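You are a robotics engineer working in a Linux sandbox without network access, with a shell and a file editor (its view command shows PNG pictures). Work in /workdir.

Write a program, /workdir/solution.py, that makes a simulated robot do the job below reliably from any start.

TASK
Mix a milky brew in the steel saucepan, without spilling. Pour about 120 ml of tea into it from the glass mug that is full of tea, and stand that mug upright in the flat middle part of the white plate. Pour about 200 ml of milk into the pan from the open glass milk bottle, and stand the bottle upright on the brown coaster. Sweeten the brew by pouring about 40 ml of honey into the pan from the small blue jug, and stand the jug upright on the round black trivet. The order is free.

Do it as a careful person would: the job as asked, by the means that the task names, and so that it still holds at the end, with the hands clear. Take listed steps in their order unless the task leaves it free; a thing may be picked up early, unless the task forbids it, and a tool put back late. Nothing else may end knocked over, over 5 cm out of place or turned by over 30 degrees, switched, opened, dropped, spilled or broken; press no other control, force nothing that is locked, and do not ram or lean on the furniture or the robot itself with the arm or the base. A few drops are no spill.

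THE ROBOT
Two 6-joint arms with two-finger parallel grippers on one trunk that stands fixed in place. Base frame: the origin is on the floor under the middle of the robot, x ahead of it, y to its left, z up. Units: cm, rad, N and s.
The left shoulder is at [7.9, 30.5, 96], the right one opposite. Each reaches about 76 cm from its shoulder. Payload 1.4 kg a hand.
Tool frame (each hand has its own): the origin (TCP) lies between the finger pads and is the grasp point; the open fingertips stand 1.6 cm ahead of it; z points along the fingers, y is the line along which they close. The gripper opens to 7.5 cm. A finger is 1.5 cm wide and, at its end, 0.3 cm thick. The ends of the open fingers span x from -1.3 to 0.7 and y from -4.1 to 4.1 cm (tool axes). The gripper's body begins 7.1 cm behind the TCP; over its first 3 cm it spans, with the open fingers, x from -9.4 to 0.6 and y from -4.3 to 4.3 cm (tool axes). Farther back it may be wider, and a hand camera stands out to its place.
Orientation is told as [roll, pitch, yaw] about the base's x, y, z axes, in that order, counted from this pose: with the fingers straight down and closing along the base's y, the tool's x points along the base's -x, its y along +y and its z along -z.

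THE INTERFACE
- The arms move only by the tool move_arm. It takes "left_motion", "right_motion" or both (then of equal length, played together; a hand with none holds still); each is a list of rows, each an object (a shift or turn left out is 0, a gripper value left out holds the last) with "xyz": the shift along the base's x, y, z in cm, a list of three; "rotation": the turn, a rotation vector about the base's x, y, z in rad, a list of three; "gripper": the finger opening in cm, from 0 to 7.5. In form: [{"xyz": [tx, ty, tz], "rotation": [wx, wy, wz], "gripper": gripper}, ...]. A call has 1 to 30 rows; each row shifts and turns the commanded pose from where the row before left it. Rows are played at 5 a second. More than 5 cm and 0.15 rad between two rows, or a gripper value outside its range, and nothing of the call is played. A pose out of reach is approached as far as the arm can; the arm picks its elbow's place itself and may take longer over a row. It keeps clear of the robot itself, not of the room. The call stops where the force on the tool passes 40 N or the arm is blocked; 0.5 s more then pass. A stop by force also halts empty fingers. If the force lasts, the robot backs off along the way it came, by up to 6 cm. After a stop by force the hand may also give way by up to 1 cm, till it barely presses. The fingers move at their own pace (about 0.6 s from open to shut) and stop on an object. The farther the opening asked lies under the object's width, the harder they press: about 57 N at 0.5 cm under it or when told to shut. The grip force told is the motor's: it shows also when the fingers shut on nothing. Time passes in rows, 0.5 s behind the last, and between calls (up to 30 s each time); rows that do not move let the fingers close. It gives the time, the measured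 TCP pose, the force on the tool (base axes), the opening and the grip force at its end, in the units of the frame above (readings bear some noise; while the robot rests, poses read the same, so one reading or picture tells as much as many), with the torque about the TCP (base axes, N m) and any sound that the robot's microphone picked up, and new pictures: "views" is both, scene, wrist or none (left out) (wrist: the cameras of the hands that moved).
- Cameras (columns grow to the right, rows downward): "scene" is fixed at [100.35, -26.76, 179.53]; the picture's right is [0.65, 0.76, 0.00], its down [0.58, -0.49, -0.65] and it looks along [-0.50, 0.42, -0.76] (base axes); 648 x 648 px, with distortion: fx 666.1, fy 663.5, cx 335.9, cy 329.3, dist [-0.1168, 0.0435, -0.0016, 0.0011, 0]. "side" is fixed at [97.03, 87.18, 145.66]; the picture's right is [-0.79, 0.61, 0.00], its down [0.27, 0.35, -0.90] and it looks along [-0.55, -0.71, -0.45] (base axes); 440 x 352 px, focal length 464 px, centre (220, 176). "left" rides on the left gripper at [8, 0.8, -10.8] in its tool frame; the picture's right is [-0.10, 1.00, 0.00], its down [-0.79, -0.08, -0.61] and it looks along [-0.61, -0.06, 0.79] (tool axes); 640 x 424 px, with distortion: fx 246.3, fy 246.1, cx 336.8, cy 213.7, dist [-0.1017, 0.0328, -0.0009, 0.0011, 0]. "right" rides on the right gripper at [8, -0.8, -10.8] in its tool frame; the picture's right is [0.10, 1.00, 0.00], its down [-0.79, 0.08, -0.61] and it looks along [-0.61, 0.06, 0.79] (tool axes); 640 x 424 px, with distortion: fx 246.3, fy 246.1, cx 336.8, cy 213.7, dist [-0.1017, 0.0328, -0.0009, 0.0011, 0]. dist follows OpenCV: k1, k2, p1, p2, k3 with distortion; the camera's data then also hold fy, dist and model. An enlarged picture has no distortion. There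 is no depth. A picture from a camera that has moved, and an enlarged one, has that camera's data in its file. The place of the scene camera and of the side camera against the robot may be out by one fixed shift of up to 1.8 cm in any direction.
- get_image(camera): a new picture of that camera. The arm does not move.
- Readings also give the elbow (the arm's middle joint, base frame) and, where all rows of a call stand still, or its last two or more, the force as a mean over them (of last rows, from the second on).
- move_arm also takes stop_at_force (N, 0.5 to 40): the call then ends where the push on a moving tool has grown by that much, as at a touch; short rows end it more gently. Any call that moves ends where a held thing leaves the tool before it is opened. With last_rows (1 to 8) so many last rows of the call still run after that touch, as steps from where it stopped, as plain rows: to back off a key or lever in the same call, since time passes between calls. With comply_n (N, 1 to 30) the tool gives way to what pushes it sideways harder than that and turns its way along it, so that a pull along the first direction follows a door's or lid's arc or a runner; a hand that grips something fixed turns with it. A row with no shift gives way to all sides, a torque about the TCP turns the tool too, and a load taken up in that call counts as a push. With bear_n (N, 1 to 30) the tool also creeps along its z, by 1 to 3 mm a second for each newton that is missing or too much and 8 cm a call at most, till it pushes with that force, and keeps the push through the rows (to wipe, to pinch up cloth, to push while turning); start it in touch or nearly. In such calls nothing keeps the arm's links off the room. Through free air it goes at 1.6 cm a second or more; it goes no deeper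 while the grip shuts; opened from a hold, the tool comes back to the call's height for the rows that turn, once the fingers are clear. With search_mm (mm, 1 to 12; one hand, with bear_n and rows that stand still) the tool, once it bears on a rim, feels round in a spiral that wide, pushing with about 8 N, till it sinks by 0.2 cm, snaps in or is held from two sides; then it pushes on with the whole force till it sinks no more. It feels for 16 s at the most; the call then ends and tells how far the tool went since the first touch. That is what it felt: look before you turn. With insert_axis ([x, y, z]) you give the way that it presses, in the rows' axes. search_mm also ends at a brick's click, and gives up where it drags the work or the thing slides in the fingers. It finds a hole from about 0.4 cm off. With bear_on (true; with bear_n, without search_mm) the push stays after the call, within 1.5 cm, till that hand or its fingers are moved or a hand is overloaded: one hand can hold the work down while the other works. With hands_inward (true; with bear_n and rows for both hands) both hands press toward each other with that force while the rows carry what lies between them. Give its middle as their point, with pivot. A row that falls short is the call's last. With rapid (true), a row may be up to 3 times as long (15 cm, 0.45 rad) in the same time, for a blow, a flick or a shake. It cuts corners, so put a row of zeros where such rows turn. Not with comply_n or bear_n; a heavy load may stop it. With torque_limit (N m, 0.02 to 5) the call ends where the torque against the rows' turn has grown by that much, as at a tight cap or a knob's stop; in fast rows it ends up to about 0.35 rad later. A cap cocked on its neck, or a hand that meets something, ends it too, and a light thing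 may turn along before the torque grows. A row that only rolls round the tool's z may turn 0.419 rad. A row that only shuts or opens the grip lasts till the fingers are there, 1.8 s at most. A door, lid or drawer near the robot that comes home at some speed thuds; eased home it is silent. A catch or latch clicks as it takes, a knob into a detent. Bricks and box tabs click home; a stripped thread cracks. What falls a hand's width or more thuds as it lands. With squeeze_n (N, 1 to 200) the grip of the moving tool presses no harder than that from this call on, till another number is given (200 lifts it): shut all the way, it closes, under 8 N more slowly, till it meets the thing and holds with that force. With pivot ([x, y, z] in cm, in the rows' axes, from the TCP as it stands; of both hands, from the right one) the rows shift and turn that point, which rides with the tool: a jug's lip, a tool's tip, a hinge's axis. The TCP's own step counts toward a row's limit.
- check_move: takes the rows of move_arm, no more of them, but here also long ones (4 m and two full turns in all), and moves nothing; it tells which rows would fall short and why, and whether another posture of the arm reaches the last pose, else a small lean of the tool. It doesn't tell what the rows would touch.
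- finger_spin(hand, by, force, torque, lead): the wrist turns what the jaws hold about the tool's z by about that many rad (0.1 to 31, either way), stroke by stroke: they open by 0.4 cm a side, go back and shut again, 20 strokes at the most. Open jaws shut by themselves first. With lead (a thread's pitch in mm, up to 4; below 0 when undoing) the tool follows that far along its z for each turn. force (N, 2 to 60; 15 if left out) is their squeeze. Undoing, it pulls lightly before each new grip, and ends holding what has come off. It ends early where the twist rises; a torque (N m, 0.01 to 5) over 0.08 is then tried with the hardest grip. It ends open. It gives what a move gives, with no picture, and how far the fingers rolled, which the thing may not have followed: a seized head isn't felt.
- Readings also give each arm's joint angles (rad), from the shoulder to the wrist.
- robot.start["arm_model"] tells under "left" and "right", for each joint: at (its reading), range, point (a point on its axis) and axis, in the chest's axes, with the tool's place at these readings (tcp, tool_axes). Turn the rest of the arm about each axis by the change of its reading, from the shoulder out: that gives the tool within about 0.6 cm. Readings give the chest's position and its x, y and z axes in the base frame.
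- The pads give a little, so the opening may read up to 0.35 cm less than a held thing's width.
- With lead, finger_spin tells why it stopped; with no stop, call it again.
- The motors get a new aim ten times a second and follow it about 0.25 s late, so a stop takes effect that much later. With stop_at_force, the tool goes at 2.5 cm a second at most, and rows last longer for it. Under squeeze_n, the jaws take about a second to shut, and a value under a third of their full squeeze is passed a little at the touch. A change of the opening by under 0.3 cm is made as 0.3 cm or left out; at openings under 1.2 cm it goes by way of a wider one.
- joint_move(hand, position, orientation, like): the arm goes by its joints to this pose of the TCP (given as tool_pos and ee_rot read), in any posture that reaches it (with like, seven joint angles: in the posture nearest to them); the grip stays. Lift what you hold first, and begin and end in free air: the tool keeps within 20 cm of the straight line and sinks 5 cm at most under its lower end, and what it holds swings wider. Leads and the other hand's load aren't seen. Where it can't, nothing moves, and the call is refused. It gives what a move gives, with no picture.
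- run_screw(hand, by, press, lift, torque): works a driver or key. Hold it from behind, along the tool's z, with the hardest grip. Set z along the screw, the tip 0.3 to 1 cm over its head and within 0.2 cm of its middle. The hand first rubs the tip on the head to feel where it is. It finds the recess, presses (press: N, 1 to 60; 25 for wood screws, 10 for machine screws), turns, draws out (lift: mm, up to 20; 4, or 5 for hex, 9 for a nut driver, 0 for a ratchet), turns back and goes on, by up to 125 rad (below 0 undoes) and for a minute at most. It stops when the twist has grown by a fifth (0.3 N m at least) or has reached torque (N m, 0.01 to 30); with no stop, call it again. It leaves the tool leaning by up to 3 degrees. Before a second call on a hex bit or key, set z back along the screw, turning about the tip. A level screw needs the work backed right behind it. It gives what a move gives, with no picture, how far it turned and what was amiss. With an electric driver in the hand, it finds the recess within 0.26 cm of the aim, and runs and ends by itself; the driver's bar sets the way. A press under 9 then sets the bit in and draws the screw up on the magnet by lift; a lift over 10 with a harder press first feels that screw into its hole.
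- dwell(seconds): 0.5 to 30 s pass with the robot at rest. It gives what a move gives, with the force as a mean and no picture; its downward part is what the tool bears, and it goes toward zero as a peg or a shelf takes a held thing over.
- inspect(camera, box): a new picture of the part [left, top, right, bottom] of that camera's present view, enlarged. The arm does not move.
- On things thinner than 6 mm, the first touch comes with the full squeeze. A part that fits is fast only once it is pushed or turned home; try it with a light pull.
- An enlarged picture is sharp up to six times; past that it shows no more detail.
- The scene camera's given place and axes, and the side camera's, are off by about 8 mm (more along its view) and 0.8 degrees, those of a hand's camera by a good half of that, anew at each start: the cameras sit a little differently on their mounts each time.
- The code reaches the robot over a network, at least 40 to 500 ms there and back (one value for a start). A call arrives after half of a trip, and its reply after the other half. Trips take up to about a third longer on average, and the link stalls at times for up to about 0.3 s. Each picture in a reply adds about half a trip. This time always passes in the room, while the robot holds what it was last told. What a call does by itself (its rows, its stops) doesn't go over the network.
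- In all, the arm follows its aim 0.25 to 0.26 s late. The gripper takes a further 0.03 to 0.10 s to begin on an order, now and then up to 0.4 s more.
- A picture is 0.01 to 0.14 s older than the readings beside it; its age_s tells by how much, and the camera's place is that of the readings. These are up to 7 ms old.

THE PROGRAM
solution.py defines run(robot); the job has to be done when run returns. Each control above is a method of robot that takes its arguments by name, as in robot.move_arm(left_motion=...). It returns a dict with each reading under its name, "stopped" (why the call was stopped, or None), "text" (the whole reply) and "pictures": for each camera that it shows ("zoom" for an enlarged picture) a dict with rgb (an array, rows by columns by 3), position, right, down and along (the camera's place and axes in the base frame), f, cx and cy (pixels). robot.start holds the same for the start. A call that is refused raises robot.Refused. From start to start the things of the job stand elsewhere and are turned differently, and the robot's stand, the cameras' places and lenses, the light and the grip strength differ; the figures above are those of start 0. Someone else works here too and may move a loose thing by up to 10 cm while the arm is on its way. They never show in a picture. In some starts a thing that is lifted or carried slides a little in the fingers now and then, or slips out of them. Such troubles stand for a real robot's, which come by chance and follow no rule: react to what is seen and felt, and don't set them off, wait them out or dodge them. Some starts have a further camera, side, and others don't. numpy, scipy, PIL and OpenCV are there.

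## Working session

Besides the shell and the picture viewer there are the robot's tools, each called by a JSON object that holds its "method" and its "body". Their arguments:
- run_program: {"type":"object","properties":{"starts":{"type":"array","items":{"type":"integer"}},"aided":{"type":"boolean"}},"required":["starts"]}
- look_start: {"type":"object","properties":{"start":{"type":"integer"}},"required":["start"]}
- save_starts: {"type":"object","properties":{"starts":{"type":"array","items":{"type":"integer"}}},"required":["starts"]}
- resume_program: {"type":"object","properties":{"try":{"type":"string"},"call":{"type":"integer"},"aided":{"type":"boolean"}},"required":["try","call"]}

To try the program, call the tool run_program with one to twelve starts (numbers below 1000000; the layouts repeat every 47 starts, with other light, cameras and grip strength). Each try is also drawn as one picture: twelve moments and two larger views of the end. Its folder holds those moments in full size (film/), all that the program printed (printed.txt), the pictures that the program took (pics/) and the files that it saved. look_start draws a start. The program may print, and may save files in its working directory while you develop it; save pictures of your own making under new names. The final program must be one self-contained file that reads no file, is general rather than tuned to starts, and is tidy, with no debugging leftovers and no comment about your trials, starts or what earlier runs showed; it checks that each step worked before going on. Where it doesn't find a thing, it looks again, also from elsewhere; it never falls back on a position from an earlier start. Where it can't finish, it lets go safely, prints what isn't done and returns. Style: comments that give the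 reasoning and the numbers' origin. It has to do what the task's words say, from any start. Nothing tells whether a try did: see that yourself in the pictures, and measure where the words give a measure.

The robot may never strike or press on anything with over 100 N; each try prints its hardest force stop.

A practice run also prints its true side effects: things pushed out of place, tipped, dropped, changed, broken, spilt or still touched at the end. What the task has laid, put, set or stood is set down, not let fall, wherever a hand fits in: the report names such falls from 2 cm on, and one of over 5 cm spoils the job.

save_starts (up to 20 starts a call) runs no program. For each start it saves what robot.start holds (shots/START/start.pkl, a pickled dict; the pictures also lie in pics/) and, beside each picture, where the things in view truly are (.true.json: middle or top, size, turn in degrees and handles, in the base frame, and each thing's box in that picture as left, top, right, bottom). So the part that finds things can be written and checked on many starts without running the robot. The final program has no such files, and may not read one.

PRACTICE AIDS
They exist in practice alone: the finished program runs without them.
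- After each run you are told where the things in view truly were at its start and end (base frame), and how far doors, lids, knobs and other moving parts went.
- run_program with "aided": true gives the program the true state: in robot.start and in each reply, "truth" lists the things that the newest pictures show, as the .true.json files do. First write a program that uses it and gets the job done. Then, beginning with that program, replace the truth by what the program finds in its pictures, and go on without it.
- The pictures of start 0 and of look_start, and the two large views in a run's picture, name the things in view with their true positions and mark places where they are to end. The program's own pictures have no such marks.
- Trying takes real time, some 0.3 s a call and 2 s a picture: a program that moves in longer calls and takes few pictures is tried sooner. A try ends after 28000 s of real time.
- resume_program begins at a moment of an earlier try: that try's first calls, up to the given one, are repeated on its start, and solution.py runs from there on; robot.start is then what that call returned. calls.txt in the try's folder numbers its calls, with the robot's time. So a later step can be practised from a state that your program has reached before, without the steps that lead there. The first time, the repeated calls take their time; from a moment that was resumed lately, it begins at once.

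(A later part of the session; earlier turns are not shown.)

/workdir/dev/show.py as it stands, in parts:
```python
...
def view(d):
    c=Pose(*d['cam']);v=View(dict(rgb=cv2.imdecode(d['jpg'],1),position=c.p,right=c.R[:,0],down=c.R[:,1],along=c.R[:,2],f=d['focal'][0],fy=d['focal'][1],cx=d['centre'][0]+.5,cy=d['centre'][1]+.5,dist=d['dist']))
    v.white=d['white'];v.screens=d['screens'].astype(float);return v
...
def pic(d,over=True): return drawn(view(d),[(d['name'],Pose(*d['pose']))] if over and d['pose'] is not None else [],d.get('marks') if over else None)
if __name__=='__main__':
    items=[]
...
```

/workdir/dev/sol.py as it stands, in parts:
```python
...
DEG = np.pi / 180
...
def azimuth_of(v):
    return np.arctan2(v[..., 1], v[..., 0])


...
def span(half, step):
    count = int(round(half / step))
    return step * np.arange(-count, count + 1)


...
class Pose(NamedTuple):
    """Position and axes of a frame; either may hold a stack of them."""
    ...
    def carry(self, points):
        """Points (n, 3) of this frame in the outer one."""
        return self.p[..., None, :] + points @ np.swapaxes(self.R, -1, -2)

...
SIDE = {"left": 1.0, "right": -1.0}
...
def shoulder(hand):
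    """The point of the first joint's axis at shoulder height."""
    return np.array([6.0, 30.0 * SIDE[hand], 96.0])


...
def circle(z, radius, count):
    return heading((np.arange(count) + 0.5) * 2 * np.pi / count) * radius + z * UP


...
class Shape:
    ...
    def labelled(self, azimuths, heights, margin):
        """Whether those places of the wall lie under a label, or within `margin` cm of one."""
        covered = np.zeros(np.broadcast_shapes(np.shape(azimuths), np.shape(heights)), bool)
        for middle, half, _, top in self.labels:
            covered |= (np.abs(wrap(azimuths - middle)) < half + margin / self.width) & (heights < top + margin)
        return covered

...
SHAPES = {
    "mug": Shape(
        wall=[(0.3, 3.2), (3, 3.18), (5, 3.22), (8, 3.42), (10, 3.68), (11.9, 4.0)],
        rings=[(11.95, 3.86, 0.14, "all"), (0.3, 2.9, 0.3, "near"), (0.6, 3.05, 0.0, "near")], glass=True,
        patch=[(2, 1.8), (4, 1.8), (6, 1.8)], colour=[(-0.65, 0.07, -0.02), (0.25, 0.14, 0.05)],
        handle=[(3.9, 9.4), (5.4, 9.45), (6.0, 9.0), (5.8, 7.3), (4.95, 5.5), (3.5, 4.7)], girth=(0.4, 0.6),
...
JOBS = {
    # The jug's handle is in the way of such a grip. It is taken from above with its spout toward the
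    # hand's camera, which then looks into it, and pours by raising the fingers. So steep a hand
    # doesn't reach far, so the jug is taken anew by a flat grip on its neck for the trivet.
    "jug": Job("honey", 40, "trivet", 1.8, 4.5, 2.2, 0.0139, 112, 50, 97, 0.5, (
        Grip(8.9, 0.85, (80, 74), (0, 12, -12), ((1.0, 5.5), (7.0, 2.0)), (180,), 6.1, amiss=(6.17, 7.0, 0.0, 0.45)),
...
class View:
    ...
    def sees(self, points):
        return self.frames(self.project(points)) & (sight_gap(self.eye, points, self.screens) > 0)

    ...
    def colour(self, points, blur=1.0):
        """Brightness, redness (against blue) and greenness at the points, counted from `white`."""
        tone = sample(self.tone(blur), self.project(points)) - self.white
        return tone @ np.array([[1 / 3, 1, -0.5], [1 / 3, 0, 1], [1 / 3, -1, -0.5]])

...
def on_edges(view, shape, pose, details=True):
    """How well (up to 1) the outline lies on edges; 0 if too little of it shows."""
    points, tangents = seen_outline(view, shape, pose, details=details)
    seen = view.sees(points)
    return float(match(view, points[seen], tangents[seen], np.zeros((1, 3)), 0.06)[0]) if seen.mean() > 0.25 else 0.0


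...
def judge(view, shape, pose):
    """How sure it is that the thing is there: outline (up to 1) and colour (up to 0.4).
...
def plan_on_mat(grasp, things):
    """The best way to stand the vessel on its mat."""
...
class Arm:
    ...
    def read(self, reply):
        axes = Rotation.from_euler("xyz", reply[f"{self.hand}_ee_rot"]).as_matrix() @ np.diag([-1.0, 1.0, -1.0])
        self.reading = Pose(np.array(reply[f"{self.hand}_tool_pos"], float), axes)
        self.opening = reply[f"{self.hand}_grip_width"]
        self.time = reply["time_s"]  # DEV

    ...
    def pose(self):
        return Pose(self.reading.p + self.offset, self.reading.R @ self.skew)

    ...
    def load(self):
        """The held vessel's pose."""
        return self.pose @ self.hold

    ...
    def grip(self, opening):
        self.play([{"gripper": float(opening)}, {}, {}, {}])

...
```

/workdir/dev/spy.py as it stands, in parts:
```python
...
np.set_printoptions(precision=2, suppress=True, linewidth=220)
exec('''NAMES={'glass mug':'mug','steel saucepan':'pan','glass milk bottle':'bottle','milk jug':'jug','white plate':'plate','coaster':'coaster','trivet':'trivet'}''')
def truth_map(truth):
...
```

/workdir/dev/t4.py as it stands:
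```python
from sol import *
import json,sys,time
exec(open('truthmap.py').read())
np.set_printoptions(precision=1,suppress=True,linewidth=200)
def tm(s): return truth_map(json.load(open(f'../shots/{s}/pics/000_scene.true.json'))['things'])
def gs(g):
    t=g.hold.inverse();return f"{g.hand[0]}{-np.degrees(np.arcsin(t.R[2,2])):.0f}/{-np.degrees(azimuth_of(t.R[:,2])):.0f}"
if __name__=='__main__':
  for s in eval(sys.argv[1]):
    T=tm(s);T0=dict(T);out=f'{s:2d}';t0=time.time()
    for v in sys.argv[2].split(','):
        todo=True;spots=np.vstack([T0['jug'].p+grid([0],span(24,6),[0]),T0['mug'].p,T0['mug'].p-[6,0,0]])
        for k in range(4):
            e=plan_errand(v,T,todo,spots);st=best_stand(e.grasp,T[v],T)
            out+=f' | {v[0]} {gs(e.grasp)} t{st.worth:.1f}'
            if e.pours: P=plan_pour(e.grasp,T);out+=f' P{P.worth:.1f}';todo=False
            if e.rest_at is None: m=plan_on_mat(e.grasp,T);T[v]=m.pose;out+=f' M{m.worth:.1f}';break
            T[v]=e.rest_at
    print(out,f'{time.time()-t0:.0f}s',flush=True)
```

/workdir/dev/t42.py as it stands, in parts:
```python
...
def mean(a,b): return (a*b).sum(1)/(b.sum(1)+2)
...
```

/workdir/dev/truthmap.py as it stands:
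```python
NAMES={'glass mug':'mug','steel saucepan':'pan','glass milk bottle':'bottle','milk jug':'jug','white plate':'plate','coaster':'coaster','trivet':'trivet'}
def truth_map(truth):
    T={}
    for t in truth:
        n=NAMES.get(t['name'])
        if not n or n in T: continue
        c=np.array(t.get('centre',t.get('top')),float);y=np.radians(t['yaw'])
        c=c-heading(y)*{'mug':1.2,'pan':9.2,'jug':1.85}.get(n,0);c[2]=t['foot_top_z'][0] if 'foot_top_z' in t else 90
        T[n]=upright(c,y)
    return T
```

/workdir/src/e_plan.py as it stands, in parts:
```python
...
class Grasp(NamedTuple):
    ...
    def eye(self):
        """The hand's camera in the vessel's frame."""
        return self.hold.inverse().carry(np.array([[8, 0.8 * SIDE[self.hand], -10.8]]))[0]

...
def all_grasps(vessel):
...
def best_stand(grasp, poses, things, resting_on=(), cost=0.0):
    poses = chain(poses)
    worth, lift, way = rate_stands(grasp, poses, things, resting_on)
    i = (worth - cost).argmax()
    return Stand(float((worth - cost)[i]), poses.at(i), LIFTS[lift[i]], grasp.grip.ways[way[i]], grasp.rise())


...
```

```bash
cd /workdir/dev; export OMP_NUM_THREADS=1 OPENBLAS_NUM_THREADS=1; cat > t70.py <<'EOF'
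from show import *
import json,os
sh=SHAPES['mug']
rows={}
patch0=np.vstack([circle(z,r,7) for z,r in [(1.5,1.8),(3,1.8),(4.5,1.8),(6,1.8),(7.5,1.8)]])
seen=set()
for run in sorted(glob.glob('/workdir/runs/0[23][0-9]_start*'))[::-1]:
    try: L,V=pickle.load(open(run+'/log.pkl','rb'))
    except Exception: continue
    s=run.split('start')[1]
    if s in seen: continue
    seen.add(s)
    first=True;got=set()
    for i,d in enumerate(V):
        if d['name']=='mug' and d['tag'].startswith('verify'):
            v=view(d);p=Pose(*d['pose'])
            e=on_edges(v,sh,p,False)
            if e<0.33: continue
            kind='empty' if p.p[0]>72 else 'poured' if any(x['tag']=='gauge' and x['name']=='mug' for x in V[:i]) else 'full'
            if (kind,d['tag']) in got: continue
            got.add((kind,d['tag']))
            patch=p.carry(patch0);pl=v.sees(patch)
            c=v.colour(patch[pl],1.5);o=np.argsort(c[:,0])[:max(len(c)//3,1)]
            rows.setdefault((kind,d['tag']),[]).append((s,e,*c[o].mean(0),judge(v,sh,p)))
for k,r in rows.items():
    a=np.array([x[1:] for x in r]);print(k,len(r));print(np.percentile(a,[0,10,50,90,100],axis=0))
    o=np.argsort(a[:,1]);print([(r[i][0],round(a[i,1],2),round(a[i,2],2)) for i in list(o[:3])+list(o[-4:])])
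EOF
python3 t70.py 2>&1 | cut -c1-230
```

```text
('full', 'verify scene') 59
[[ 0.5  -1.37  0.01 -0.09  0.59]
 [ 0.52 -1.23  0.1  -0.08  0.82]
 [ 0.58 -1.05  0.17 -0.05  0.89]
 [ 0.66 -0.78  0.25 -0.02  0.98]
 [ 0.7  -0.68  0.29 -0.01  1.04]]
[('19', np.float64(-1.37), np.float64(0.24)), ('2', np.float64(-1.33), np.float64(0.2)), ('32', np.float64(-1.29), np.float64(0.29)), ('106', np.float64(-0.76), np.float64(0.18)), ('33', np.float64(-0.7), np.float64(0.25)), ('42',
('poured', 'verify scene') 38
[[ 0.45 -0.99  0.07 -0.05  0.68]
 [ 0.54 -0.89  0.14 -0.03  0.75]
 [ 0.6  -0.68  0.27 -0.02  0.85]
 [ 0.65 -0.56  0.38  0.01  0.94]
 [ 0.68 -0.42  0.42  0.03  0.97]]
[('6', np.float64(-0.99), np.float64(0.41)), ('43', np.float64(-0.96), np.float64(0.37)), ('52', np.float64(-0.91), np.float64(0.32)), ('55', np.float64(-0.55), np.float64(0.18)), ('106', np.float64(-0.54), np.float64(0.27)), ('42
('full', 'verify side') 15
[[ 0.48 -1.34  0.13 -0.08  0.57]
 [ 0.54 -0.83  0.16 -0.08  0.69]
 [ 0.58 -0.74  0.27 -0.05  0.82]
 [ 0.68 -0.5   0.37 -0.02  0.89]
 [ 0.69 -0.4   0.41 -0.02  0.93]]
[('41', np.float64(-1.34), np.float64(0.18)), ('23', np.float64(-0.83), np.float64(0.2)), ('26', np.float64(-0.83), np.float64(0.15)), ('4', np.float64(-0.55), np.float64(0.26)), ('129', np.float64(-0.53), np.float64(0.22)), ('106
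('empty', 'verify scene') 11
[[ 0.41 -0.65 -0.01 -0.01  0.48]
 [ 0.42 -0.51 -0.   -0.01  0.54]
 [ 0.52 -0.29  0.03  0.    0.72]
 [ 0.59 -0.15  0.04  0.01  0.75]
 [ 0.6  -0.04  0.05  0.01  0.77]]
[('102', np.float64(-0.65), np.float64(-0.01)), ('19', np.float64(-0.51), np.float64(-0.0)), ('103', np.float64(-0.45), np.float64(0.03)), ('36', np.float64(-0.24), np.float64(0.05)), ('39', np.float64(-0.16), np.float64(0.01)), (
```

```bash
cd /workdir/dev; export OMP_NUM_THREADS=1 OPENBLAS_NUM_THREADS=1; cat t66.py; grep -v "^   #" ../runs/033_start129/out.txt | cut -c1-150 | grep -n "bottle\|Trouble" | head -60; python3 t66.py 033_start129 all
```

```text
from show import *
S=SHAPES['bottle'];items=[]
for run in sys.argv[1].split(','):
    L,V=logs(run)
    for j,d in enumerate([d for d in V if d['tag']=='gauge' and d['name']=='bottle']):
        if j==0 and len(sys.argv)<3: continue
        v=view(d);pose=Pose(*d['pose']);lv=np.arange(1.5,12,.02);z=np.interp(d['volume'] or d['expected'],S.volume(lv),lv)
        az=azimuth_of((v.eye-pose.p)@pose.R)+np.array([-60,-57,57,60])*DEG
        im=v.rgb[:,:,::-1].copy();dots(im,v,pose.carry(heading(az)*(S.radius(z)-.22)+z*UP),(0,0,255),1.5)
        im=im[::-1,::-1];c=v.size-v.project(pose.carry(np.array([[0,0,6.5]])))[0]
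        x,y=c.astype(int);im=im[max(y-130,0):y+130,max(x-110,0):x+110]
        items.append((f"{run[9:]}/{j} {d['volume'] and round(d['volume'])}",cv2.resize(im,None,fx=2,fy=2,interpolation=cv2.INTER_CUBIC)))
sheet(items,6,320)
3:resect by ['trivet', 'plate', 'pan', 'jug', 'bottle', 'mug']
5:resect by ['trivet', 'plate', 'pan', 'jug', 'bottle', 'coaster']
86:Trouble: the left arm finds no clear way
92:Trouble: the left hand stays 8.3 cm short of its aim
142:errand bottle 0.99 left 7.0 True None
152:shut bottle 6.96
153:hold bottle [ 0.04  0.09 -0.03] [6.33 1.28 4.31] 0.97 6.96
154:hold bottle [ 0.04 -0.01 -0.06] [13.88  1.05  7.44] 0.91 6.96
155:hold bottle [ 0.08 -0.02 -0.03] [5.9  1.01 3.58] 0.91 6.96
156:pour bottle 1.3
158:hold bottle [-0.11 -0.02  0.1 ] [6.57 0.69 4.77] 0.93 6.96
163:hold bottle [-0.04 -0.02  0.06] [4.76 0.63 3.78] 0.9 6.96
164:gauge bottle 337 339 [0.86 0.23]
165:top bottle 86.5 read 86.0
166:hold bottle [-0.16 -0.03  0.16] [-3.    0.36 -0.57] 0.71 6.96
167:gauge bottle 219 269 [0.57 0.19]
168:top bottle 93.8 read 93.9
169:hold bottle [-0.13 -0.03  0.14] [-0.28  0.44  0.94] 0.72 6.96
170:gauge bottle 139 270 [0.7  0.28]
171:top bottle 102.0 read 101.2
172:hold bottle [-0.16 -0.01  0.17] [7.72 0.56 4.77] 0.65 6.93
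173:gauge bottle 139 None [0.   0.32]
174:bottle 339 -> 200 bias 15.0
175:hold bottle [-0.12 -0.02  0.15] [7.88 1.29 4.4 ] 0.63 6.93
176:put bottle [45.05 56.95 90.6 ] 2.08
178:hold bottle [-0.01 -0.03  0.01] [7.69 1.3  4.79] 0.8 6.93
185:confirm bottle scene [0.04 0.29 0.  ] 3.131343980464657 1.12
```

View /workdir/viz/m.png

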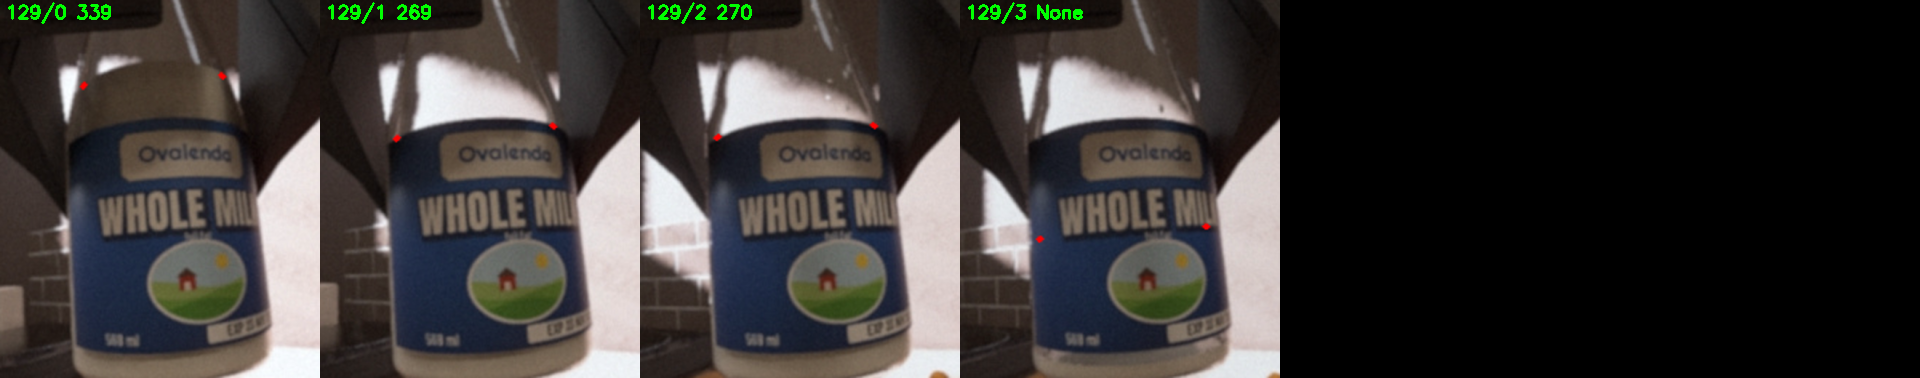

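```bash
cd /workdir/dev; export OMP_NUM_THREADS=1 OPENBLAS_NUM_THREADS=1; grep -v "^   #" ../runs/033_start129/out.txt | cut -c1-150 | sed -n '1,12p;70,153p'; cat t22.py; cat > t71.py <<'EOF'
from show import *
import json
exec(open('spy.py').read().split('LOG=[]')[0].split('WAIT={}')[1])
def truth(n):
    T=json.load(open(glob.glob(f'/workdir/shots/{n}/pics/*scene.true.json')[0]))['things']
    return truth_map([t for t in T if not(t['name']=='glass mug' and t['centre'][0]>72)])
if __name__=='__main__':
  for n in eval(sys.argv[1]):
    T=truth(n)
    out={}
    for g in all_grasps('bottle'):
        if abs(g.hold.R[2,2])>0.42: continue
        w=best_stand(g,T['bottle'],T,['coaster']).worth
        bare=np.mean(~SHAPES['bottle'].labelled(azimuth_of(g.eye())+span(55*DEG,5*DEG),5.0,0.3))
        if w>-0.5: out.setdefault(g.hand,[]).append((round(w,1),round(bare,2)))
    print(n,T['bottle'].p[:2],{h:(max(w for w,b in v),max([w for w,b in v if b>0.19],default=None),max([w for w,b in v if b>0.1],default=None)) for h,v in out.items()})
EOF
python3 t71.py "range(47)" | sed 's/np.float64//g'
```

```text
resect by ['plate', 'pan', 'jug', 'coaster', 'mug']
hand left [-0.28 -0.49  1.48] [ 1.13  1.85 -0.21] [-12.84   2.71   3.36]
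resect by ['trivet', 'plate', 'pan', 'jug', 'bottle', 'mug']
hand right [-3.88 -1.34  2.8 ] [0.4  1.88 0.02] [-12.66  -2.77   3.99]
resect by ['trivet', 'plate', 'pan', 'jug', 'bottle', 'coaster']
travel (-0.5, 3.0, 5.0) 1
travel (-0.5, 3.0, 5.0) 1
errand jug -0.99 right 8.4 False [44.99 26.45 90.  ]
travel (-0.5, 3.0, 5.0) 1
aim [-1.04 -0.13  1.37] [-0.07 -1.12] 0.23237289318448556 1.0
home [ 0.05 -0.02  0.02] [ 0.13 -0.05] 1.03
home [-0.1   0.01  0.03] [ 0.07 -0.07] 1.02
load shift [ 0.47 -0.3   0.39]
down [ 0.01 -0.11 -0.26] [0.13 0.37] -0.8
travel (-0.5, 3.0, 3.3) 1
confirm jug scene [-0.02  0.22  0.  ] -4.157461911183352 0.82
errand jug 0.03 left 8.4 False None
travel (-0.5, 3.0, 5.0) 1
aim [-0.01 -0.41  0.35] [-1.68  1.07] 3.090539986555779 0.9
home [ 0.   -0.17 -0.05] [-0.04  0.1 ] 0.92
home [-0.01  0.02 -0.05] [-0.02  0.09] 0.98
home [-0.02 -0.01 -0.09] [-0.06  0.12] 0.92
shut jug 6.12
hold jug [0. 0. 0.] [0. 0. 0.] [0.59 0.58] 6.12
hold jug [0. 0. 0.] [0. 0. 0.] [0.68 0.66] 6.12
hold jug [0. 0. 0.] [0. 0. 0.] [0.68 0.66] 6.12
put jug [73.31  7.05 91.8 ] 0.1
travel (5.0, 0.0, 1.1) 3
Trouble: the left arm finds no clear way
hold jug [-0.  0.  0.] [0. 0. 0.] [0.68 0.66] 6.12
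put jug [73.31  7.05 91.8 ] 0.1
travel (2.0, 0.0, 1.1) 3
doubt mug scene 0.75 [ 0.51 -1.09  0.  ] 1.0
  found (array([ 0.6 , -1.08,  0.  ]), 5) 0.74
Trouble: the left hand stays 8.3 cm short of its aim
hold jug [ 0.06 -0.16 -0.02] [ 0.98 -0.06 -0.53] [0.69 0.5 ] 6.12
put jug [71.65  9.81 91.8 ] -0.37
travel (0.4, 0.1, 5.5) 1
hold jug [ 0.06 -0.16 -0.02] [ 0.98 -0.06 -0.53] [0.73 0.71] 6.12
plumb held None
load scene [-0.08  0.76  0.06] [-12.28  -2.88] [-12.06  -2.57] 0.81
load side [ 0.08  0.12 -0.49] [-11.67  -5.32] [-12.06  -2.57] 0.84
load shift [ 0.15  0.55 -0.23]
down [ 0.62 -0.16  0.1 ] [-1.15  0.32] -0.0
travel (0.0, 1.1, 0.9) 2
confirm jug scene [-0.11 -0.4   0.  ] -3.3830185150435987 0.86
errand mug 1.6 left 6.0 True None
travel (0.3, 2.1, 5.0) 2
plumb None
aim [-0.51  1.3   0.24] [ 0.21 -0.05] -1.1085453755762877 0.72
home [-0.02 -0.07 -0.06] [-0.08 -0.12] 0.76
home [-0.16 -0.09 -0.16] [0.12 0.  ] 0.72
home [-0.38 -0.17  0.18] [-0.07 -0.33] 0.59
shut mug 7.05
hold mug 0.09 [0.73 0.62] 7.05
hold mug 0.06 [0.74 0.62] 7.05
hold mug 0.06 [0.74 0.63] 7.05
pour mug 2.02
travel (-0.5, 3.0, 4.4) 3
hold mug 0.12 [0.57 0.32] 7.02
plumb held [0.93 1.74 0.  ]
load side [-1.9  -2.48 -1.06] [-1.36 -1.37] [ 1.65 -1.01] 0.81
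load shift [-0.74  0.21  0.02]
hold mug 0.12 [0.53 0.35] 7.02
gauge mug 205 196 [0.55 0.36]
top mug 64.0 read 64.0
hold mug 0.15 [0.56 0.38] 6.96
gauge mug 124 130 [0.77 0.24]
top mug 71.1 read 71.0
hold mug 0.15 [0.54 0.4 ] 6.93
gauge mug 76 79 [0.92 0.21]
mug 196 -> 117 bias 2.6
hold mug 0.15 [0.53 0.42] 6.93
put mug [54.92 -4.93 90.8 ] 2.18
travel (-0.4, 2.9, 4.6) 3
doubt pan scene 0.65 [ 0.09 -0.13  0.  ] 0.52
  found (array([ 0.03, -0.08,  0.  ]), 4) 0.63
hold mug 0.15 [0.55 0.34] 6.93
plumb held None
load side [ 0.1  -0.12 -0.15] [-2.41 -0.42] [ 0.21 -0.21] 0.74
load shift [ 0.18  0.12 -0.05]
down [ 0.18 -0.05 -0.18] [-0.43  0.29] 0.3
travel (0.0, 2.3, 5.0) 1
confirm mug scene [0.39 0.16 0.  ] -2.787231534458777 0.86
errand bottle 0.99 left 7.0 True None
travel (-0.5, 3.0, 5.0) 1
plumb [-0.03 -0.38  0.  ]
aim [ 0.98 -0.11 -0.58] [0.18 0.32] -12.84914914735274 0.89
home [-0.1  -0.23  0.1 ] [-0.14  0.06] 0.95
home [ 0.11 -0.06 -0.01] [-0.08  0.02] 0.95
home [-0.02 -0.01  0.04] [-0.24 -0.02] 0.9
home [-0.02  0.14  0.13] [-0.12 -0.06] 1.01
home [-0.03  0.19 -0.01] [-0.1  -0.07] 0.94
home [ 0.03 -0.15 -0.08] [-0.05 -0.11] 0.98
shut bottle 6.96
hold bottle [ 0.04  0.09 -0.03] [6.33 1.28 4.31] 0.97 6.96
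from sol import *
from t4 import tm as truth
import sys,time,builtins
np.set_printoptions(precision=1,suppress=True,linewidth=200)
import sol
sol.print=lambda *a,**k:None
def rt(m,a,b,T):
    legs,safe=m.route(a,b,T);return m.dev
def sim(s):
    C=Cook.__new__(Cook);C.things=T=dict(truth(s));C.first_places=dict(T);C.poured=set();C.failures=[];out=[];t0=time.time();worst=9
    for _ in range(10):
        C.eyes=type("E",(),dict(missing=lambda s:[]))();e=C.choose()
        if e is None: break
        g=e.grasp;n=g.vessel;h=g.hand;m=g.mover();st=best_stand(g,T[n],T,[JOBS[n].mat]);goal=m.tool_for(st.pose)
        rooms=[rt(Mover(h),lookout(h),slides(goal,st.way).at(0),T)]
        at=slides(goal,st.lift).at(0);del T[n]
        if e.pours:
            P=plan_pour(g,T);to=m.tool_for(P.vessel_at(P.tilts[0]));rooms.append(rt(m,at,to,T));at=to;C.poured.add(n)
        st=plan_on_mat(g,T) if e.rest_at is None else best_stand(g,e.rest_at,T);goal=m.tool_for(st.pose)
        rooms.append(rt(m,at,slides(goal,st.lift).at(0),T));T[n]=st.pose
        rooms.append(rt(Mover(h),slides(goal,st.way).at(0),lookout(h),T))
        out.append(f"{n[0]}{h[0].upper()}{'p' if e.pours else ''}{'' if e.rest_at is None else '>'} {e.tightest():.1f}"+''.join(f' {i}{r}' for i,r in enumerate(rooms) if r[0]>0.6))
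    print(s,' | '.join(out),C.unfinished() or '',f'{time.time()-t0:.0f}s',flush=True)
for s in eval(sys.argv[1]): sim(s)
0 [61.6 47.4] {'left': (1.8, 1.8, 1.8)}
1 [51.9 38.1] {'left': (2.1, 2.1, 2.1)}
2 [65.6 30.7] {'left': (2.1, 1.7, 2.1)}
3 [62.6 45. ] {'left': (2.0, 2.0, 2.0)}
4 [60.  58.2] {'left': (2.0, 2.0, 2.0)}
5 [47.3 45.2] {'left': (2.1, 2.1, 2.1)}
6 [56.1 52.9] {'left': (2.1, 2.1, 2.1)}
7 [50.8 46.6] {'left': (2.1, 2.1, 2.1)}
8 [40.3 14.3] {'left': (2.1, 2.1, 2.1), 'right': (2.1, 1.2, 1.4)}
9 [56.1 61.7] {'left': (2.1, 2.1, 2.1)}
10 [48.4 45.2] {'left': (2.1, 1.6, 2.0)}
11 [59. 49.] {'left': (2.1, 2.1, 2.1)}
12 [63.  46.7] {'left': (1.8, 1.8, 1.8)}
13 [63.2 46.2] {'left': (1.5, 1.0, 1.0)}
14 [59.8 48.2] {'left': (2.1, 2.1, 2.1)}
15 [55.4 48.2] {'left': (2.1, 1.5, 1.6)}
16 [57.  41.5] {'left': (2.1, 2.1, 2.1)}
17 [65.7 10.3] {'left': (1.8, 1.8, 1.8)}
18 [59.9 39.3] {'left': (1.7, 1.5, 1.5)}
19 [55.8 42.4] {'left': (2.0, 2.0, 2.0)}
20 [46.5 47.1] {'left': (2.1, 2.1, 2.1)}
21 [67.5 42.3] {'left': (2.0, 0.9, 0.9)}
22 [53.1 55.1] {'left': (2.1, 2.1, 2.1)}
23 [54.2 26.9] {'left': (2.1, 2.0, 2.0)}
24 [55.7 38.5] {'left': (1.6, 1.4, 1.6)}
25 [65.1 12.2] {'left': (2.0, 2.0, 2.0)}
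26 [51.3 52.6] {'left': (2.1, 2.1, 2.1)}
27 [56.6 57.9] {'left': (2.1, 2.1, 2.1)}
28 [41.  22.5] {'left': (2.1, 2.1, 2.1), 'right': (1.8, 1.8, 1.8)}
29 [40.7 30.7] {'left': (2.1, 2.1, 2.1), 'right': (-0.1, None, -0.1)}
30 [55.8 55.3] {'left': (2.1, 2.1, 2.1)}
31 [53.  52.3] {'left': (2.1, 2.0, 2.1)}
32 [53.4 39.3] {'left': (2.1, 2.1, 2.1)}
33 [56.7 56.5] {'left': (2.1, 2.1, 2.1)}
34 [63.5 43.4] {'left': (2.0, 2.0, 2.0)}
35 [67.1 47.7] {'left': (2.0, 2.0, 2.0)}
36 [57.6 36.7] {'left': (2.1, 2.1, 2.1)}
37 [53.8 44.2] {'left': (2.1, 2.1, 2.1)}
38 [55.  43.7] {'left': (2.0, 2.0, 2.0)}
39 [52.5  9.3] {'left': (2.1, 2.1, 2.1), 'right': (2.1, 1.0, 1.1)}
40 [53.8 57. ] {'left': (2.1, 2.1, 2.1)}
41 [46.6 40.5] {'left': (2.1, 2.1, 2.1)}
42 [55.4 37.4] {'left': (2.1, 2.0, 2.0)}
43 [54.4 50.2] {'left': (1.6, 1.5, 1.6)}
44 [59.5 49.5] {'left': (2.0, 2.0, 2.0)}
45 [58.2 42.7] {'left': (2.1, 0.5, 1.2)}
46 [48.3 25. ] {'left': (2.1, 2.1, 2.1), 'right': (0.3, None, 0.3)}
```

```bash
cd /workdir/dev; export OMP_NUM_THREADS=1 OPENBLAS_NUM_THREADS=1; grep -n "bottle" t4.py | head -3; sed -i 's/^    T=truth(n)$/    T=truth(n);T["bottle"]=T["bottle"]@upright(np.zeros(3),-90*DEG)/' t71.py; python3 t71.py "range(47)" | sed 's/np.float64//g' | grep -v "(\(...\), \1, \1)}$"; python3 show.py 033_start129 "(aim|home) bottle" 4 400
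```

```text
9 [56.1 61.7] {'left': (2.1, 1.6, 1.6)}
11 [59. 49.] {'left': (2.1, 2.0, 2.1)}
17 [65.7 10.3] {'left': (1.8, 1.1, 1.4)}
19 [55.8 42.4] {'left': (2.0, 0.6, 1.2)}
22 [53.1 55.1] {'left': (2.1, 2.0, 2.0)}
28 [41.  22.5] {'left': (2.1, 2.1, 2.1), 'right': (1.8, 1.5, 1.5)}
29 [40.7 30.7] {'left': (2.1, 2.1, 2.1), 'right': (-0.1, -0.1, -0.1)}
32 [53.4 39.3] {'left': (2.1, 2.0, 2.1)}
33 [56.7 56.5] {'left': (2.1, 1.5, 1.5)}
35 [67.1 47.7] {'left': (2.0, None, 0.2)}
37 [53.8 44.2] {'left': (2.1, 2.0, 2.0)}
40 [53.8 57. ] {'left': (2.1, 2.0, 2.0)}
```

View /workdir/viz/m.png

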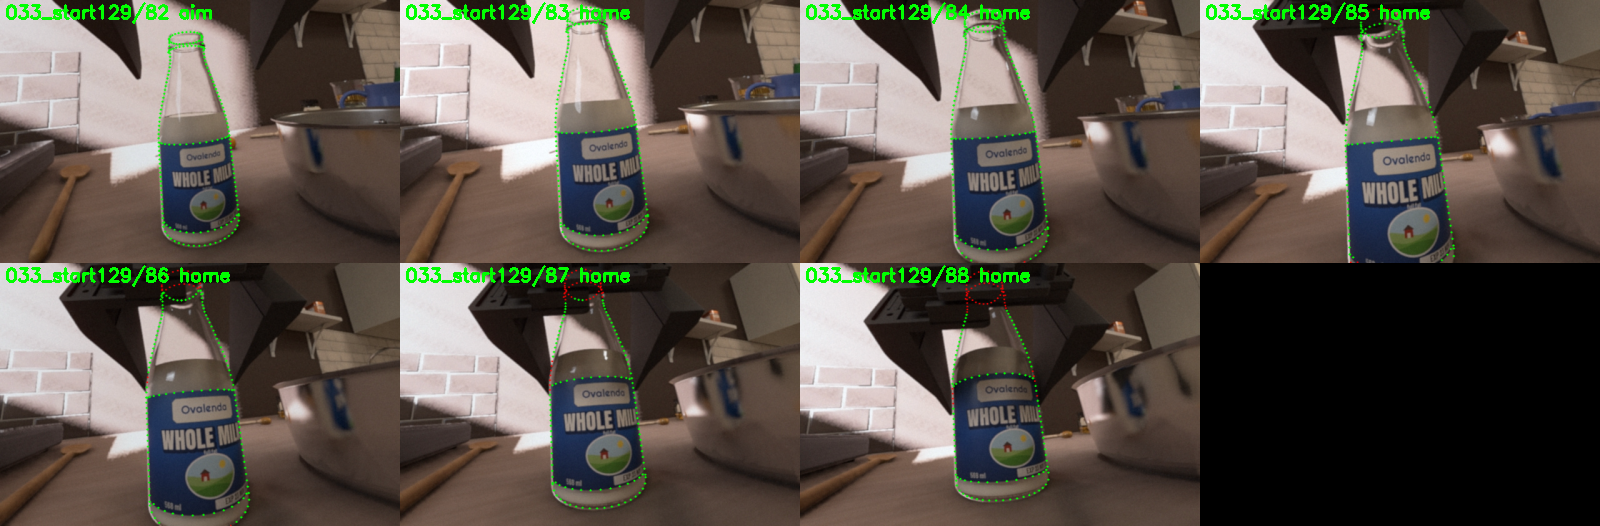

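```bash
cd /workdir/dev; export OMP_NUM_THREADS=1 OPENBLAS_NUM_THREADS=1; cat > t70.py <<'EOF'
from show import *
import json,os
sh=SHAPES['mug']
rows={}
seen=set()
for run in sorted(glob.glob('/workdir/runs/0[23][0-9]_start*'))[::-1]:
    s=run.split('start')[1]
    if s in seen: continue
    try: L,V=pickle.load(open(run+'/log.pkl','rb'))
    except Exception: continue
    seen.add(s)
    first=True;got=set()
    for i,d in enumerate(V):
        if d['name']=='mug' and d['tag'].split()[0] in('verify','aim','home','load'):
            v=view(d);p=Pose(*d['pose'])
            e=on_edges(v,sh,p,False)
            kind='empty' if p.p[0]>72 and d['tag'][0]=='v' else 'poured' if any(x['tag']=='gauge' and x['name']=='mug' for x in V[:i]) else 'full'
            if e<0.33 and d['tag'][0]=='v': kind='clutter'
            if (kind,d['tag']) in got and kind!='clutter': continue
            got.add((kind,d['tag']))
            r=[]
            for zs in [(2,4,6),(1.5,3,4.5,6,7.5)]:
                patch=p.carry(np.vstack([circle(z,1.8,7) for z in zs]));pl=v.sees(patch)
                if not pl.any(): r+=[.8,.8];continue
                m=v.colour(patch[pl],1.5)@[-1,2,-3]
                r+=[np.percentile(m,70),np.percentile(v.colour(patch[pl],1.5)@[-1,3,-3],70)]
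            rows.setdefault((kind,d['tag']),[]).append((s,e,*r,judge(v,sh,p)))
for k,r in sorted(rows.items()):
    a=np.array([x[1:] for x in r]);print(k,len(r),*np.percentile(a,[0,10,50,100],axis=0),r[a[:,1].argmin()][0])
EOF
python3 t70.py 2>&1 | cut -c1-230
```

```text
('clutter', 'verify scene') 49 [0.08 0.23 0.24 0.27 0.27 0.29] [0.09 0.39 0.36 0.39 0.37 0.35] [0.16 0.69 0.67 0.66 0.66 0.44] [0.3  1.96 2.16 1.95 2.12 0.61] 96
('clutter', 'verify side') 22 [0.02 0.73 0.79 0.76 0.81 0.2 ] [0.08 0.97 0.99 0.78 0.84 0.24] [0.18 1.84 1.98 1.92 2.09 0.38] [0.22 2.1  2.3  2.11 2.31 0.44] 41
('empty', 'verify scene') 11 [0.41 0.   0.01 0.   0.02 0.48] [0.42 0.08 0.1  0.06 0.07 0.54] [0.52 0.19 0.22 0.23 0.24 0.72] [0.6  0.4  0.42 0.34 0.37 0.77] 54
('full', 'aim') 43 [0.38 1.17 1.39 1.11 1.31 0.46] [0.45 1.35 1.7  1.4  1.84 0.62] [0.52 1.6  2.07 1.66 2.15 0.72] [0.59 2.3  3.16 2.31 3.17 0.8 ] 106
('full', 'home') 43 [0.34 0.99 1.17 1.13 1.32 0.49] [0.45 1.43 1.85 1.47 1.9  0.6 ] [0.48 1.67 2.22 1.68 2.26 0.67] [0.57 2.18 3.04 2.21 2.97 0.8 ] 39
('full', 'load scene') 39 [0.2  0.54 0.62 0.59 0.71 0.57] [0.52 0.75 0.79 0.84 0.89 0.76] [0.62 0.98 1.18 1.08 1.26 0.91] [0.72 2.24 2.7  2.29 2.79 1.01] 54
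('full', 'load side') 29 [0.51 0.9  1.13 0.9  1.05 0.7 ] [0.54 1.09 1.25 1.07 1.27 0.76] [0.62 1.36 1.7  1.33 1.69 0.8 ] [0.73 2.31 2.91 2.24 2.82 1.02] 54
('full', 'verify scene') 59 [0.5  0.67 0.77 0.66 0.75 0.59] [0.52 0.86 0.93 0.95 1.09 0.82] [0.58 1.06 1.18 1.19 1.35 0.89] [0.7  2.02 2.25 2.04 2.29 1.04] 39
('full', 'verify side') 15 [ 0.48  0.05 -0.13  0.14  0.18  0.57] [0.54 1.15 1.33 0.32 0.37 0.69] [0.58 1.45 1.81 1.2  1.46 0.82] [0.69 1.98 2.16 1.98 2.17 0.93] 53
('poured', 'aim') 6 [0.42 0.71 0.75 0.82 0.92 0.67] [0.44 0.78 0.83 0.88 0.97 0.67] [0.48 1.12 1.26 0.98 1.06 0.69] [0.53 1.42 1.82 1.36 1.71 0.72] 101
('poured', 'home') 6 [0.39 0.81 0.86 0.93 1.   0.57] [0.41 0.82 0.88 0.95 1.04 0.6 ] [0.43 1.05 1.18 1.02 1.13 0.65] [0.48 1.79 2.41 1.52 1.93 0.68] 36
('poured', 'load scene') 33 [0.47 0.59 0.6  0.49 0.57 0.66] [0.52 0.74 0.79 0.75 0.8  0.69] [0.58 1.08 1.34 1.04 1.23 0.84] [0.7  1.84 2.4  1.84 2.42 0.91] 28
('poured', 'load side') 26 [0.43 0.08 0.09 0.12 0.1  0.54] [0.49 0.39 0.46 0.51 0.59 0.64] [0.58 1.04 1.28 1.12 1.36 0.74] [0.7  1.5  1.9  1.5  1.75 0.85] 100
('poured', 'verify scene') 38 [0.45 0.64 0.75 0.64 0.79 0.68] [0.54 0.9  1.06 0.92 1.06 0.75] [0.6  1.1  1.3  1.02 1.24 0.85] [0.68 2.   2.53 2.   2.53 0.97] 39
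```

```bash
cd /workdir/dev; grep -v "^   #" ../runs/033_start95/out.txt | cut -c1-150 | sed -n '1,7p'; for s in 94 95 96 97 100 101 102 103 104 105 106 129; do echo == $s; grep -v "^   #" ../runs/033_start$s/out.txt | cut -c1-130 | grep -A12 "^put jug.*91.8" | grep "^put\|load\|down\|confirm" ; done; grep -h "^confirm" ../runs/03[23]*/out.txt | awk '{gsub(/[\[\]]/," "); printf "%s %.1f\n",$2,sqrt($4*$4+$5*$5)}' | sort | uniq -c | awk '{printf "%s:%s(%s) ",$2,$3,$1}'
```

```text
resect by ['plate', 'pan', 'jug', 'bottle', 'coaster', 'mug']
hand left [ 1.22 -0.35 -0.39] [-0.98 -1.51 -0.13] [-12.32   2.46   3.51]
resect by ['plate', 'pan', 'jug', 'bottle', 'coaster', 'mug']
hand right [ 0.56  1.8  -3.06] [-1.18 -0.74 -0.18] [-12.27  -2.08   3.77]
resect by ['trivet', 'pan', 'jug', 'bottle', 'coaster', 'mug']
travel (-0.5, 3.0, 5.0) 1
travel (-0.5, 3.0, 4.7) 1
== 94
put jug [71.14 -0.77 91.8 ] 2.0
load scene [-0.71 -0.59 -1.08] [-0.59 -2.92] [-0.23 -0.14] 0.88
load side [-0.31 -0.19  0.14] [-0.05 -2.86] [-0.23 -0.14] 0.89
load shift [-0.27 -0.05  0.12]
down [ 0.42  0.18 -0.3 ] [-1.2  -0.42] -0.5
confirm jug scene [-0.11  0.08  0.  ] 0.8104112893803221 0.89
== 95
put jug [ 72.79 -13.31  91.8 ] 1.41
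load scene [ 0.04 -0.41 -0.56] [-9.05 -8.81] [-9.6  -6.92] 0.74
load side [-0.49 -0.29 -1.46] [-5.87 -7.04] [-9.6  -6.92] 0.81
load shift [-0.29 -0.07 -1.  ]
down [-0.38  0.23  0.37] [-0.77 -0.67] -5.5
confirm jug scene [-1.76  0.15  0.  ] -9.41354196989433 0.86
== 96
put jug [70.29 -8.2  91.8 ] 2.11
load scene [-0.66  0.58  0.28] [ 1.15 -4.38] [-0.95 -0.19] 0.85
load side [-0.5  -0.37 -0.16] [ 2.48 -2.54] [-0.95 -0.19] 0.92
load shift [-0.54 -0.14 -0.24]
down [0.2  0.08 0.06] [-1.28 -0.17] -1.0
confirm jug scene [-0.32  0.15  0.  ] -0.11940758431459968 0.83
== 97
put jug [65.25  2.06 91.8 ] 2.13
load scene [ 0.71 -0.02 -0.33] [-1.5  -1.32] [-0.47 -0.14] 0.83
load side [ 0.36 -0.67  0.41] [-0.3  -2.12] [-0.47 -0.14] 0.95
load shift [ 0.59 -0.05 -0.01]
down [-0.02  0.06 -0.29] [-0.25 -0.17] 0.2
confirm jug scene [-0.01 -0.17  0.  ] 2.956807959818494 0.83
== 100
put jug [69.81 -0.16 91.8 ] 2.06
load scene [ 0.61 -0.68  0.35] [-1.1  1.8] [0.15 0.19] 0.72
load side [0.97 0.75 0.07] [ 0.25 -0.57] [0.15 0.19] 0.87
load shift [ 0.67 -0.36 -0.15]
down [0.34 0.19 0.01] [-1.   -0.44] -0.3
confirm jug scene [ 0.15 -0.06  0.  ] -3.0705471029614886 0.87
== 101
put jug [70.73 -8.24 91.8 ] 2.11
load scene [ 0.2  -0.99 -0.41] [-0.13  1.48] [-0.72  0.38] 0.81
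load side [-0.04 -0.24  0.47] [-1.2   0.33] [-0.72  0.38] 1.01
load shift [ 0.2  -0.44  0.34]
down [ 0.25  0.11 -0.25] [-0.59 -0.28] -0.1
confirm jug scene [ 0.27 -0.38  0.  ] -6.663678765146886 0.83
== 102
put jug [ 68.82 -28.44  91.8 ] 2.07
load scene [-0.77  0.06 -1.16] [1.17 0.53] [ 0.01 -0.38] 0.69
load side [-0.73 -0.04 -0.86] [ 2.51 -1.55] [ 0.01 -0.38] 0.98
load shift [-0.64 -0.01 -0.57]
down [-0.28 -0.07 -0.05] [-0.12  0.14] 0.1
confirm jug scene [-0.23  0.03  0.  ] -0.23208658495758164 0.78
== 103
put jug [69.37  2.52 91.8 ] 1.36
load scene [0.85 1.83 1.05] [-9.59 -7.  ] [-10.05  -6.83] 0.3
load side [ 0.45 -1.01  0.3 ] [-9.17 -7.37] [-10.05  -6.83] 0.92
load shift [ 0.34 -0.37 -0.06]
down [ 0.15  0.09 -0.33] [0.2  0.17] -1.0
confirm jug scene [ 0.47 -0.12  0.  ] -1.2113808716481724 0.87
== 104
put jug [68.11 -7.09 91.8 ] 2.12
load scene [-0.93  0.69 -0.8 ] [2.44 0.38] [0.21 0.09] 0.84
load side [-1.62  3.   -1.15] [ 3.38 -1.19] [0.21 0.09] 1.03
load shift [-1.2   1.34 -0.12]
down [ 0.16  0.11 -0.35] [-0.64 -0.03] -0.3
confirm jug scene [-0.38  0.39  0.  ] -2.193484168289765 0.91
== 105
put jug [72.68  8.02 91.8 ] -0.04
load scene [-0.61  0.85  1.07] [ 1.23 -0.59] [ 1.26 -0.28] 0.87
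load side [0.37 0.76 0.17] [ 1.97 -0.96] [ 1.26 -0.28] 0.9
load shift [ 0.12 -0.18 -0.23]
down [ 0.05 -0.05  0.19] [-0.86  0.3 ] -0.2
confirm jug scene [ 0.05 -0.33  0.  ] 0.5613926912989273 0.9
== 106
put jug [72.8  -0.39 91.8 ] 0.05
load scene [-2.04  0.38 -0.51] [-2.53 -0.78] [-1.28 -0.65] 0.61
load side [-1.38 -1.   -1.41] [-1.46  1.66] [-1.28 -0.65] 0.82
load shift [-1.75  0.71 -0.69]
down [-0.03 -0.04 -0.49] [-0.59 -0.41] -2.0
confirm jug scene [ 0.07 -0.03  0.  ] 1.7547546257029523 0.86
== 129
put jug [73.31  7.05 91.8 ] 0.1
put jug [73.31  7.05 91.8 ] 0.1
put jug [71.65  9.81 91.8 ] -0.37
load scene [-0.08  0.76  0.06] [-12.28  -2.88] [-12.06  -2.57] 0.81
load side [ 0.08  0.12 -0.49] [-11.67  -5.32] [-12.06  -2.57] 0.84
load shift [ 0.15  0.55 -0.23]
down [ 0.62 -0.16  0.1 ] [-1.15  0.32] -0.0
confirm jug scene [-0.11 -0.4   0.  ] -3.3830185150435987 0.86
bottle:0.1(1) bottle:0.2(1) bottle:0.3(6) bottle:0.4(4) bottle:0.5(6) bottle:0.6(1) bottle:0.7(1) bottle:0.8(3) bottle:0.9(1) bottle:1.0(2) bottle:2.0(1) jug:0.0(2) jug:0.1(14) jug:0.2(15) jug:0.3(8) jug:0.4(7) jug:0.5(9) jug:0.6(3) jug:0.7(2) jug:0.8(2) jug:1.2(1) jug:1.4(1) jug:1.5(2) jug:1.6(1) jug:1.8(1) mug:0.1(2) mug:0.2(9) mug:0.3(5) mug:0.4(5) mug:0.5(2) mug:0.6(2) mug:0.7(1) mug:1.0(3) mug:1.2(1) mug:1.7(1) 
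```

```bash
cd /workdir/dev; export OMP_NUM_THREADS=1 OPENBLAS_NUM_THREADS=1; cat > t72.py <<'EOF'
from t71 import *
import sol
for n in range(47):
    T=truth(n);del T['jug']
    out=[]
    G=[g for g in all_grasps('jug')]
    r=[]
    for h in SIDE:
        if np.linalg.norm((T['trivet'].p-shoulder(h))[:2])>82: continue
    d=min(np.linalg.norm((T['trivet'].p-shoulder(h))[:2]) for h in SIDE)
    for lee in (4.5,3.5,2.5):
        JOBS['jug']=JOBS['jug']._replace(leeway=lee)
        best=max((plan_on_mat(g,T) for g in G if g.grip.height==8.4),key=lambda s:s.worth)
        o=best.pose.p-T['trivet'].p
        r.append(f"{best.worth:.1f} ({np.hypot(*o[:2]):.1f} {np.hypot(*(o+1.85*best.pose.R[:,0])[:2]):.1f})")
        if np.hypot(*o[:2])<2: break
    if len(r)>1: print(n,round(d,1),r,flush=True)
EOF
time python3 t72.py
```

```text
4 72.7 ['0.1 (4.5 3.2)', '0.2 (3.5 1.7)', '0.1 (1.5 1.3)']
9 68.0 ['2.0 (2.7 2.2)', '2.1 (2.1 1.8)', '2.1 (1.5 0.4)']
11 72.7 ['0.2 (4.5 3.2)', '0.2 (3.5 1.7)', '0.1 (1.5 1.3)']
12 74.5 ['0.2 (2.7 1.1)', '0.3 (2.1 0.6)', '0.3 (1.5 0.6)']
14 74.1 ['1.5 (2.7 0.9)', '1.5 (2.1 1.0)', '1.5 (1.5 0.9)']
18 74.1 ['1.5 (2.7 0.9)', '1.5 (2.1 1.0)', '1.5 (1.5 0.9)']
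30 68.0 ['2.0 (2.7 2.2)', '2.1 (2.1 1.8)', '2.1 (1.5 0.4)']
31 68.0 ['2.0 (2.7 2.2)', '2.1 (2.1 1.8)', '2.1 (1.5 0.4)']
33 68.0 ['2.0 (2.7 2.2)', '2.1 (2.1 1.8)', '2.1 (1.5 0.4)']
35 72.7 ['0.0 (2.7 0.9)', '0.2 (3.5 1.7)', '0.1 (1.5 1.3)']
41 77.1 ['1.7 (4.5 2.7)', '1.3 (3.5 1.7)', '1.0 (2.5 1.1)']
43 68.0 ['2.0 (2.7 2.2)', '2.1 (2.1 1.8)', '2.1 (1.5 0.4)']
44 74.5 ['1.0 (2.7 0.9)', '1.1 (3.5 2.0)', '1.0 (2.5 0.7)']
real	2m30.425s
user	2m28.274s
sys	0m0.168s
```

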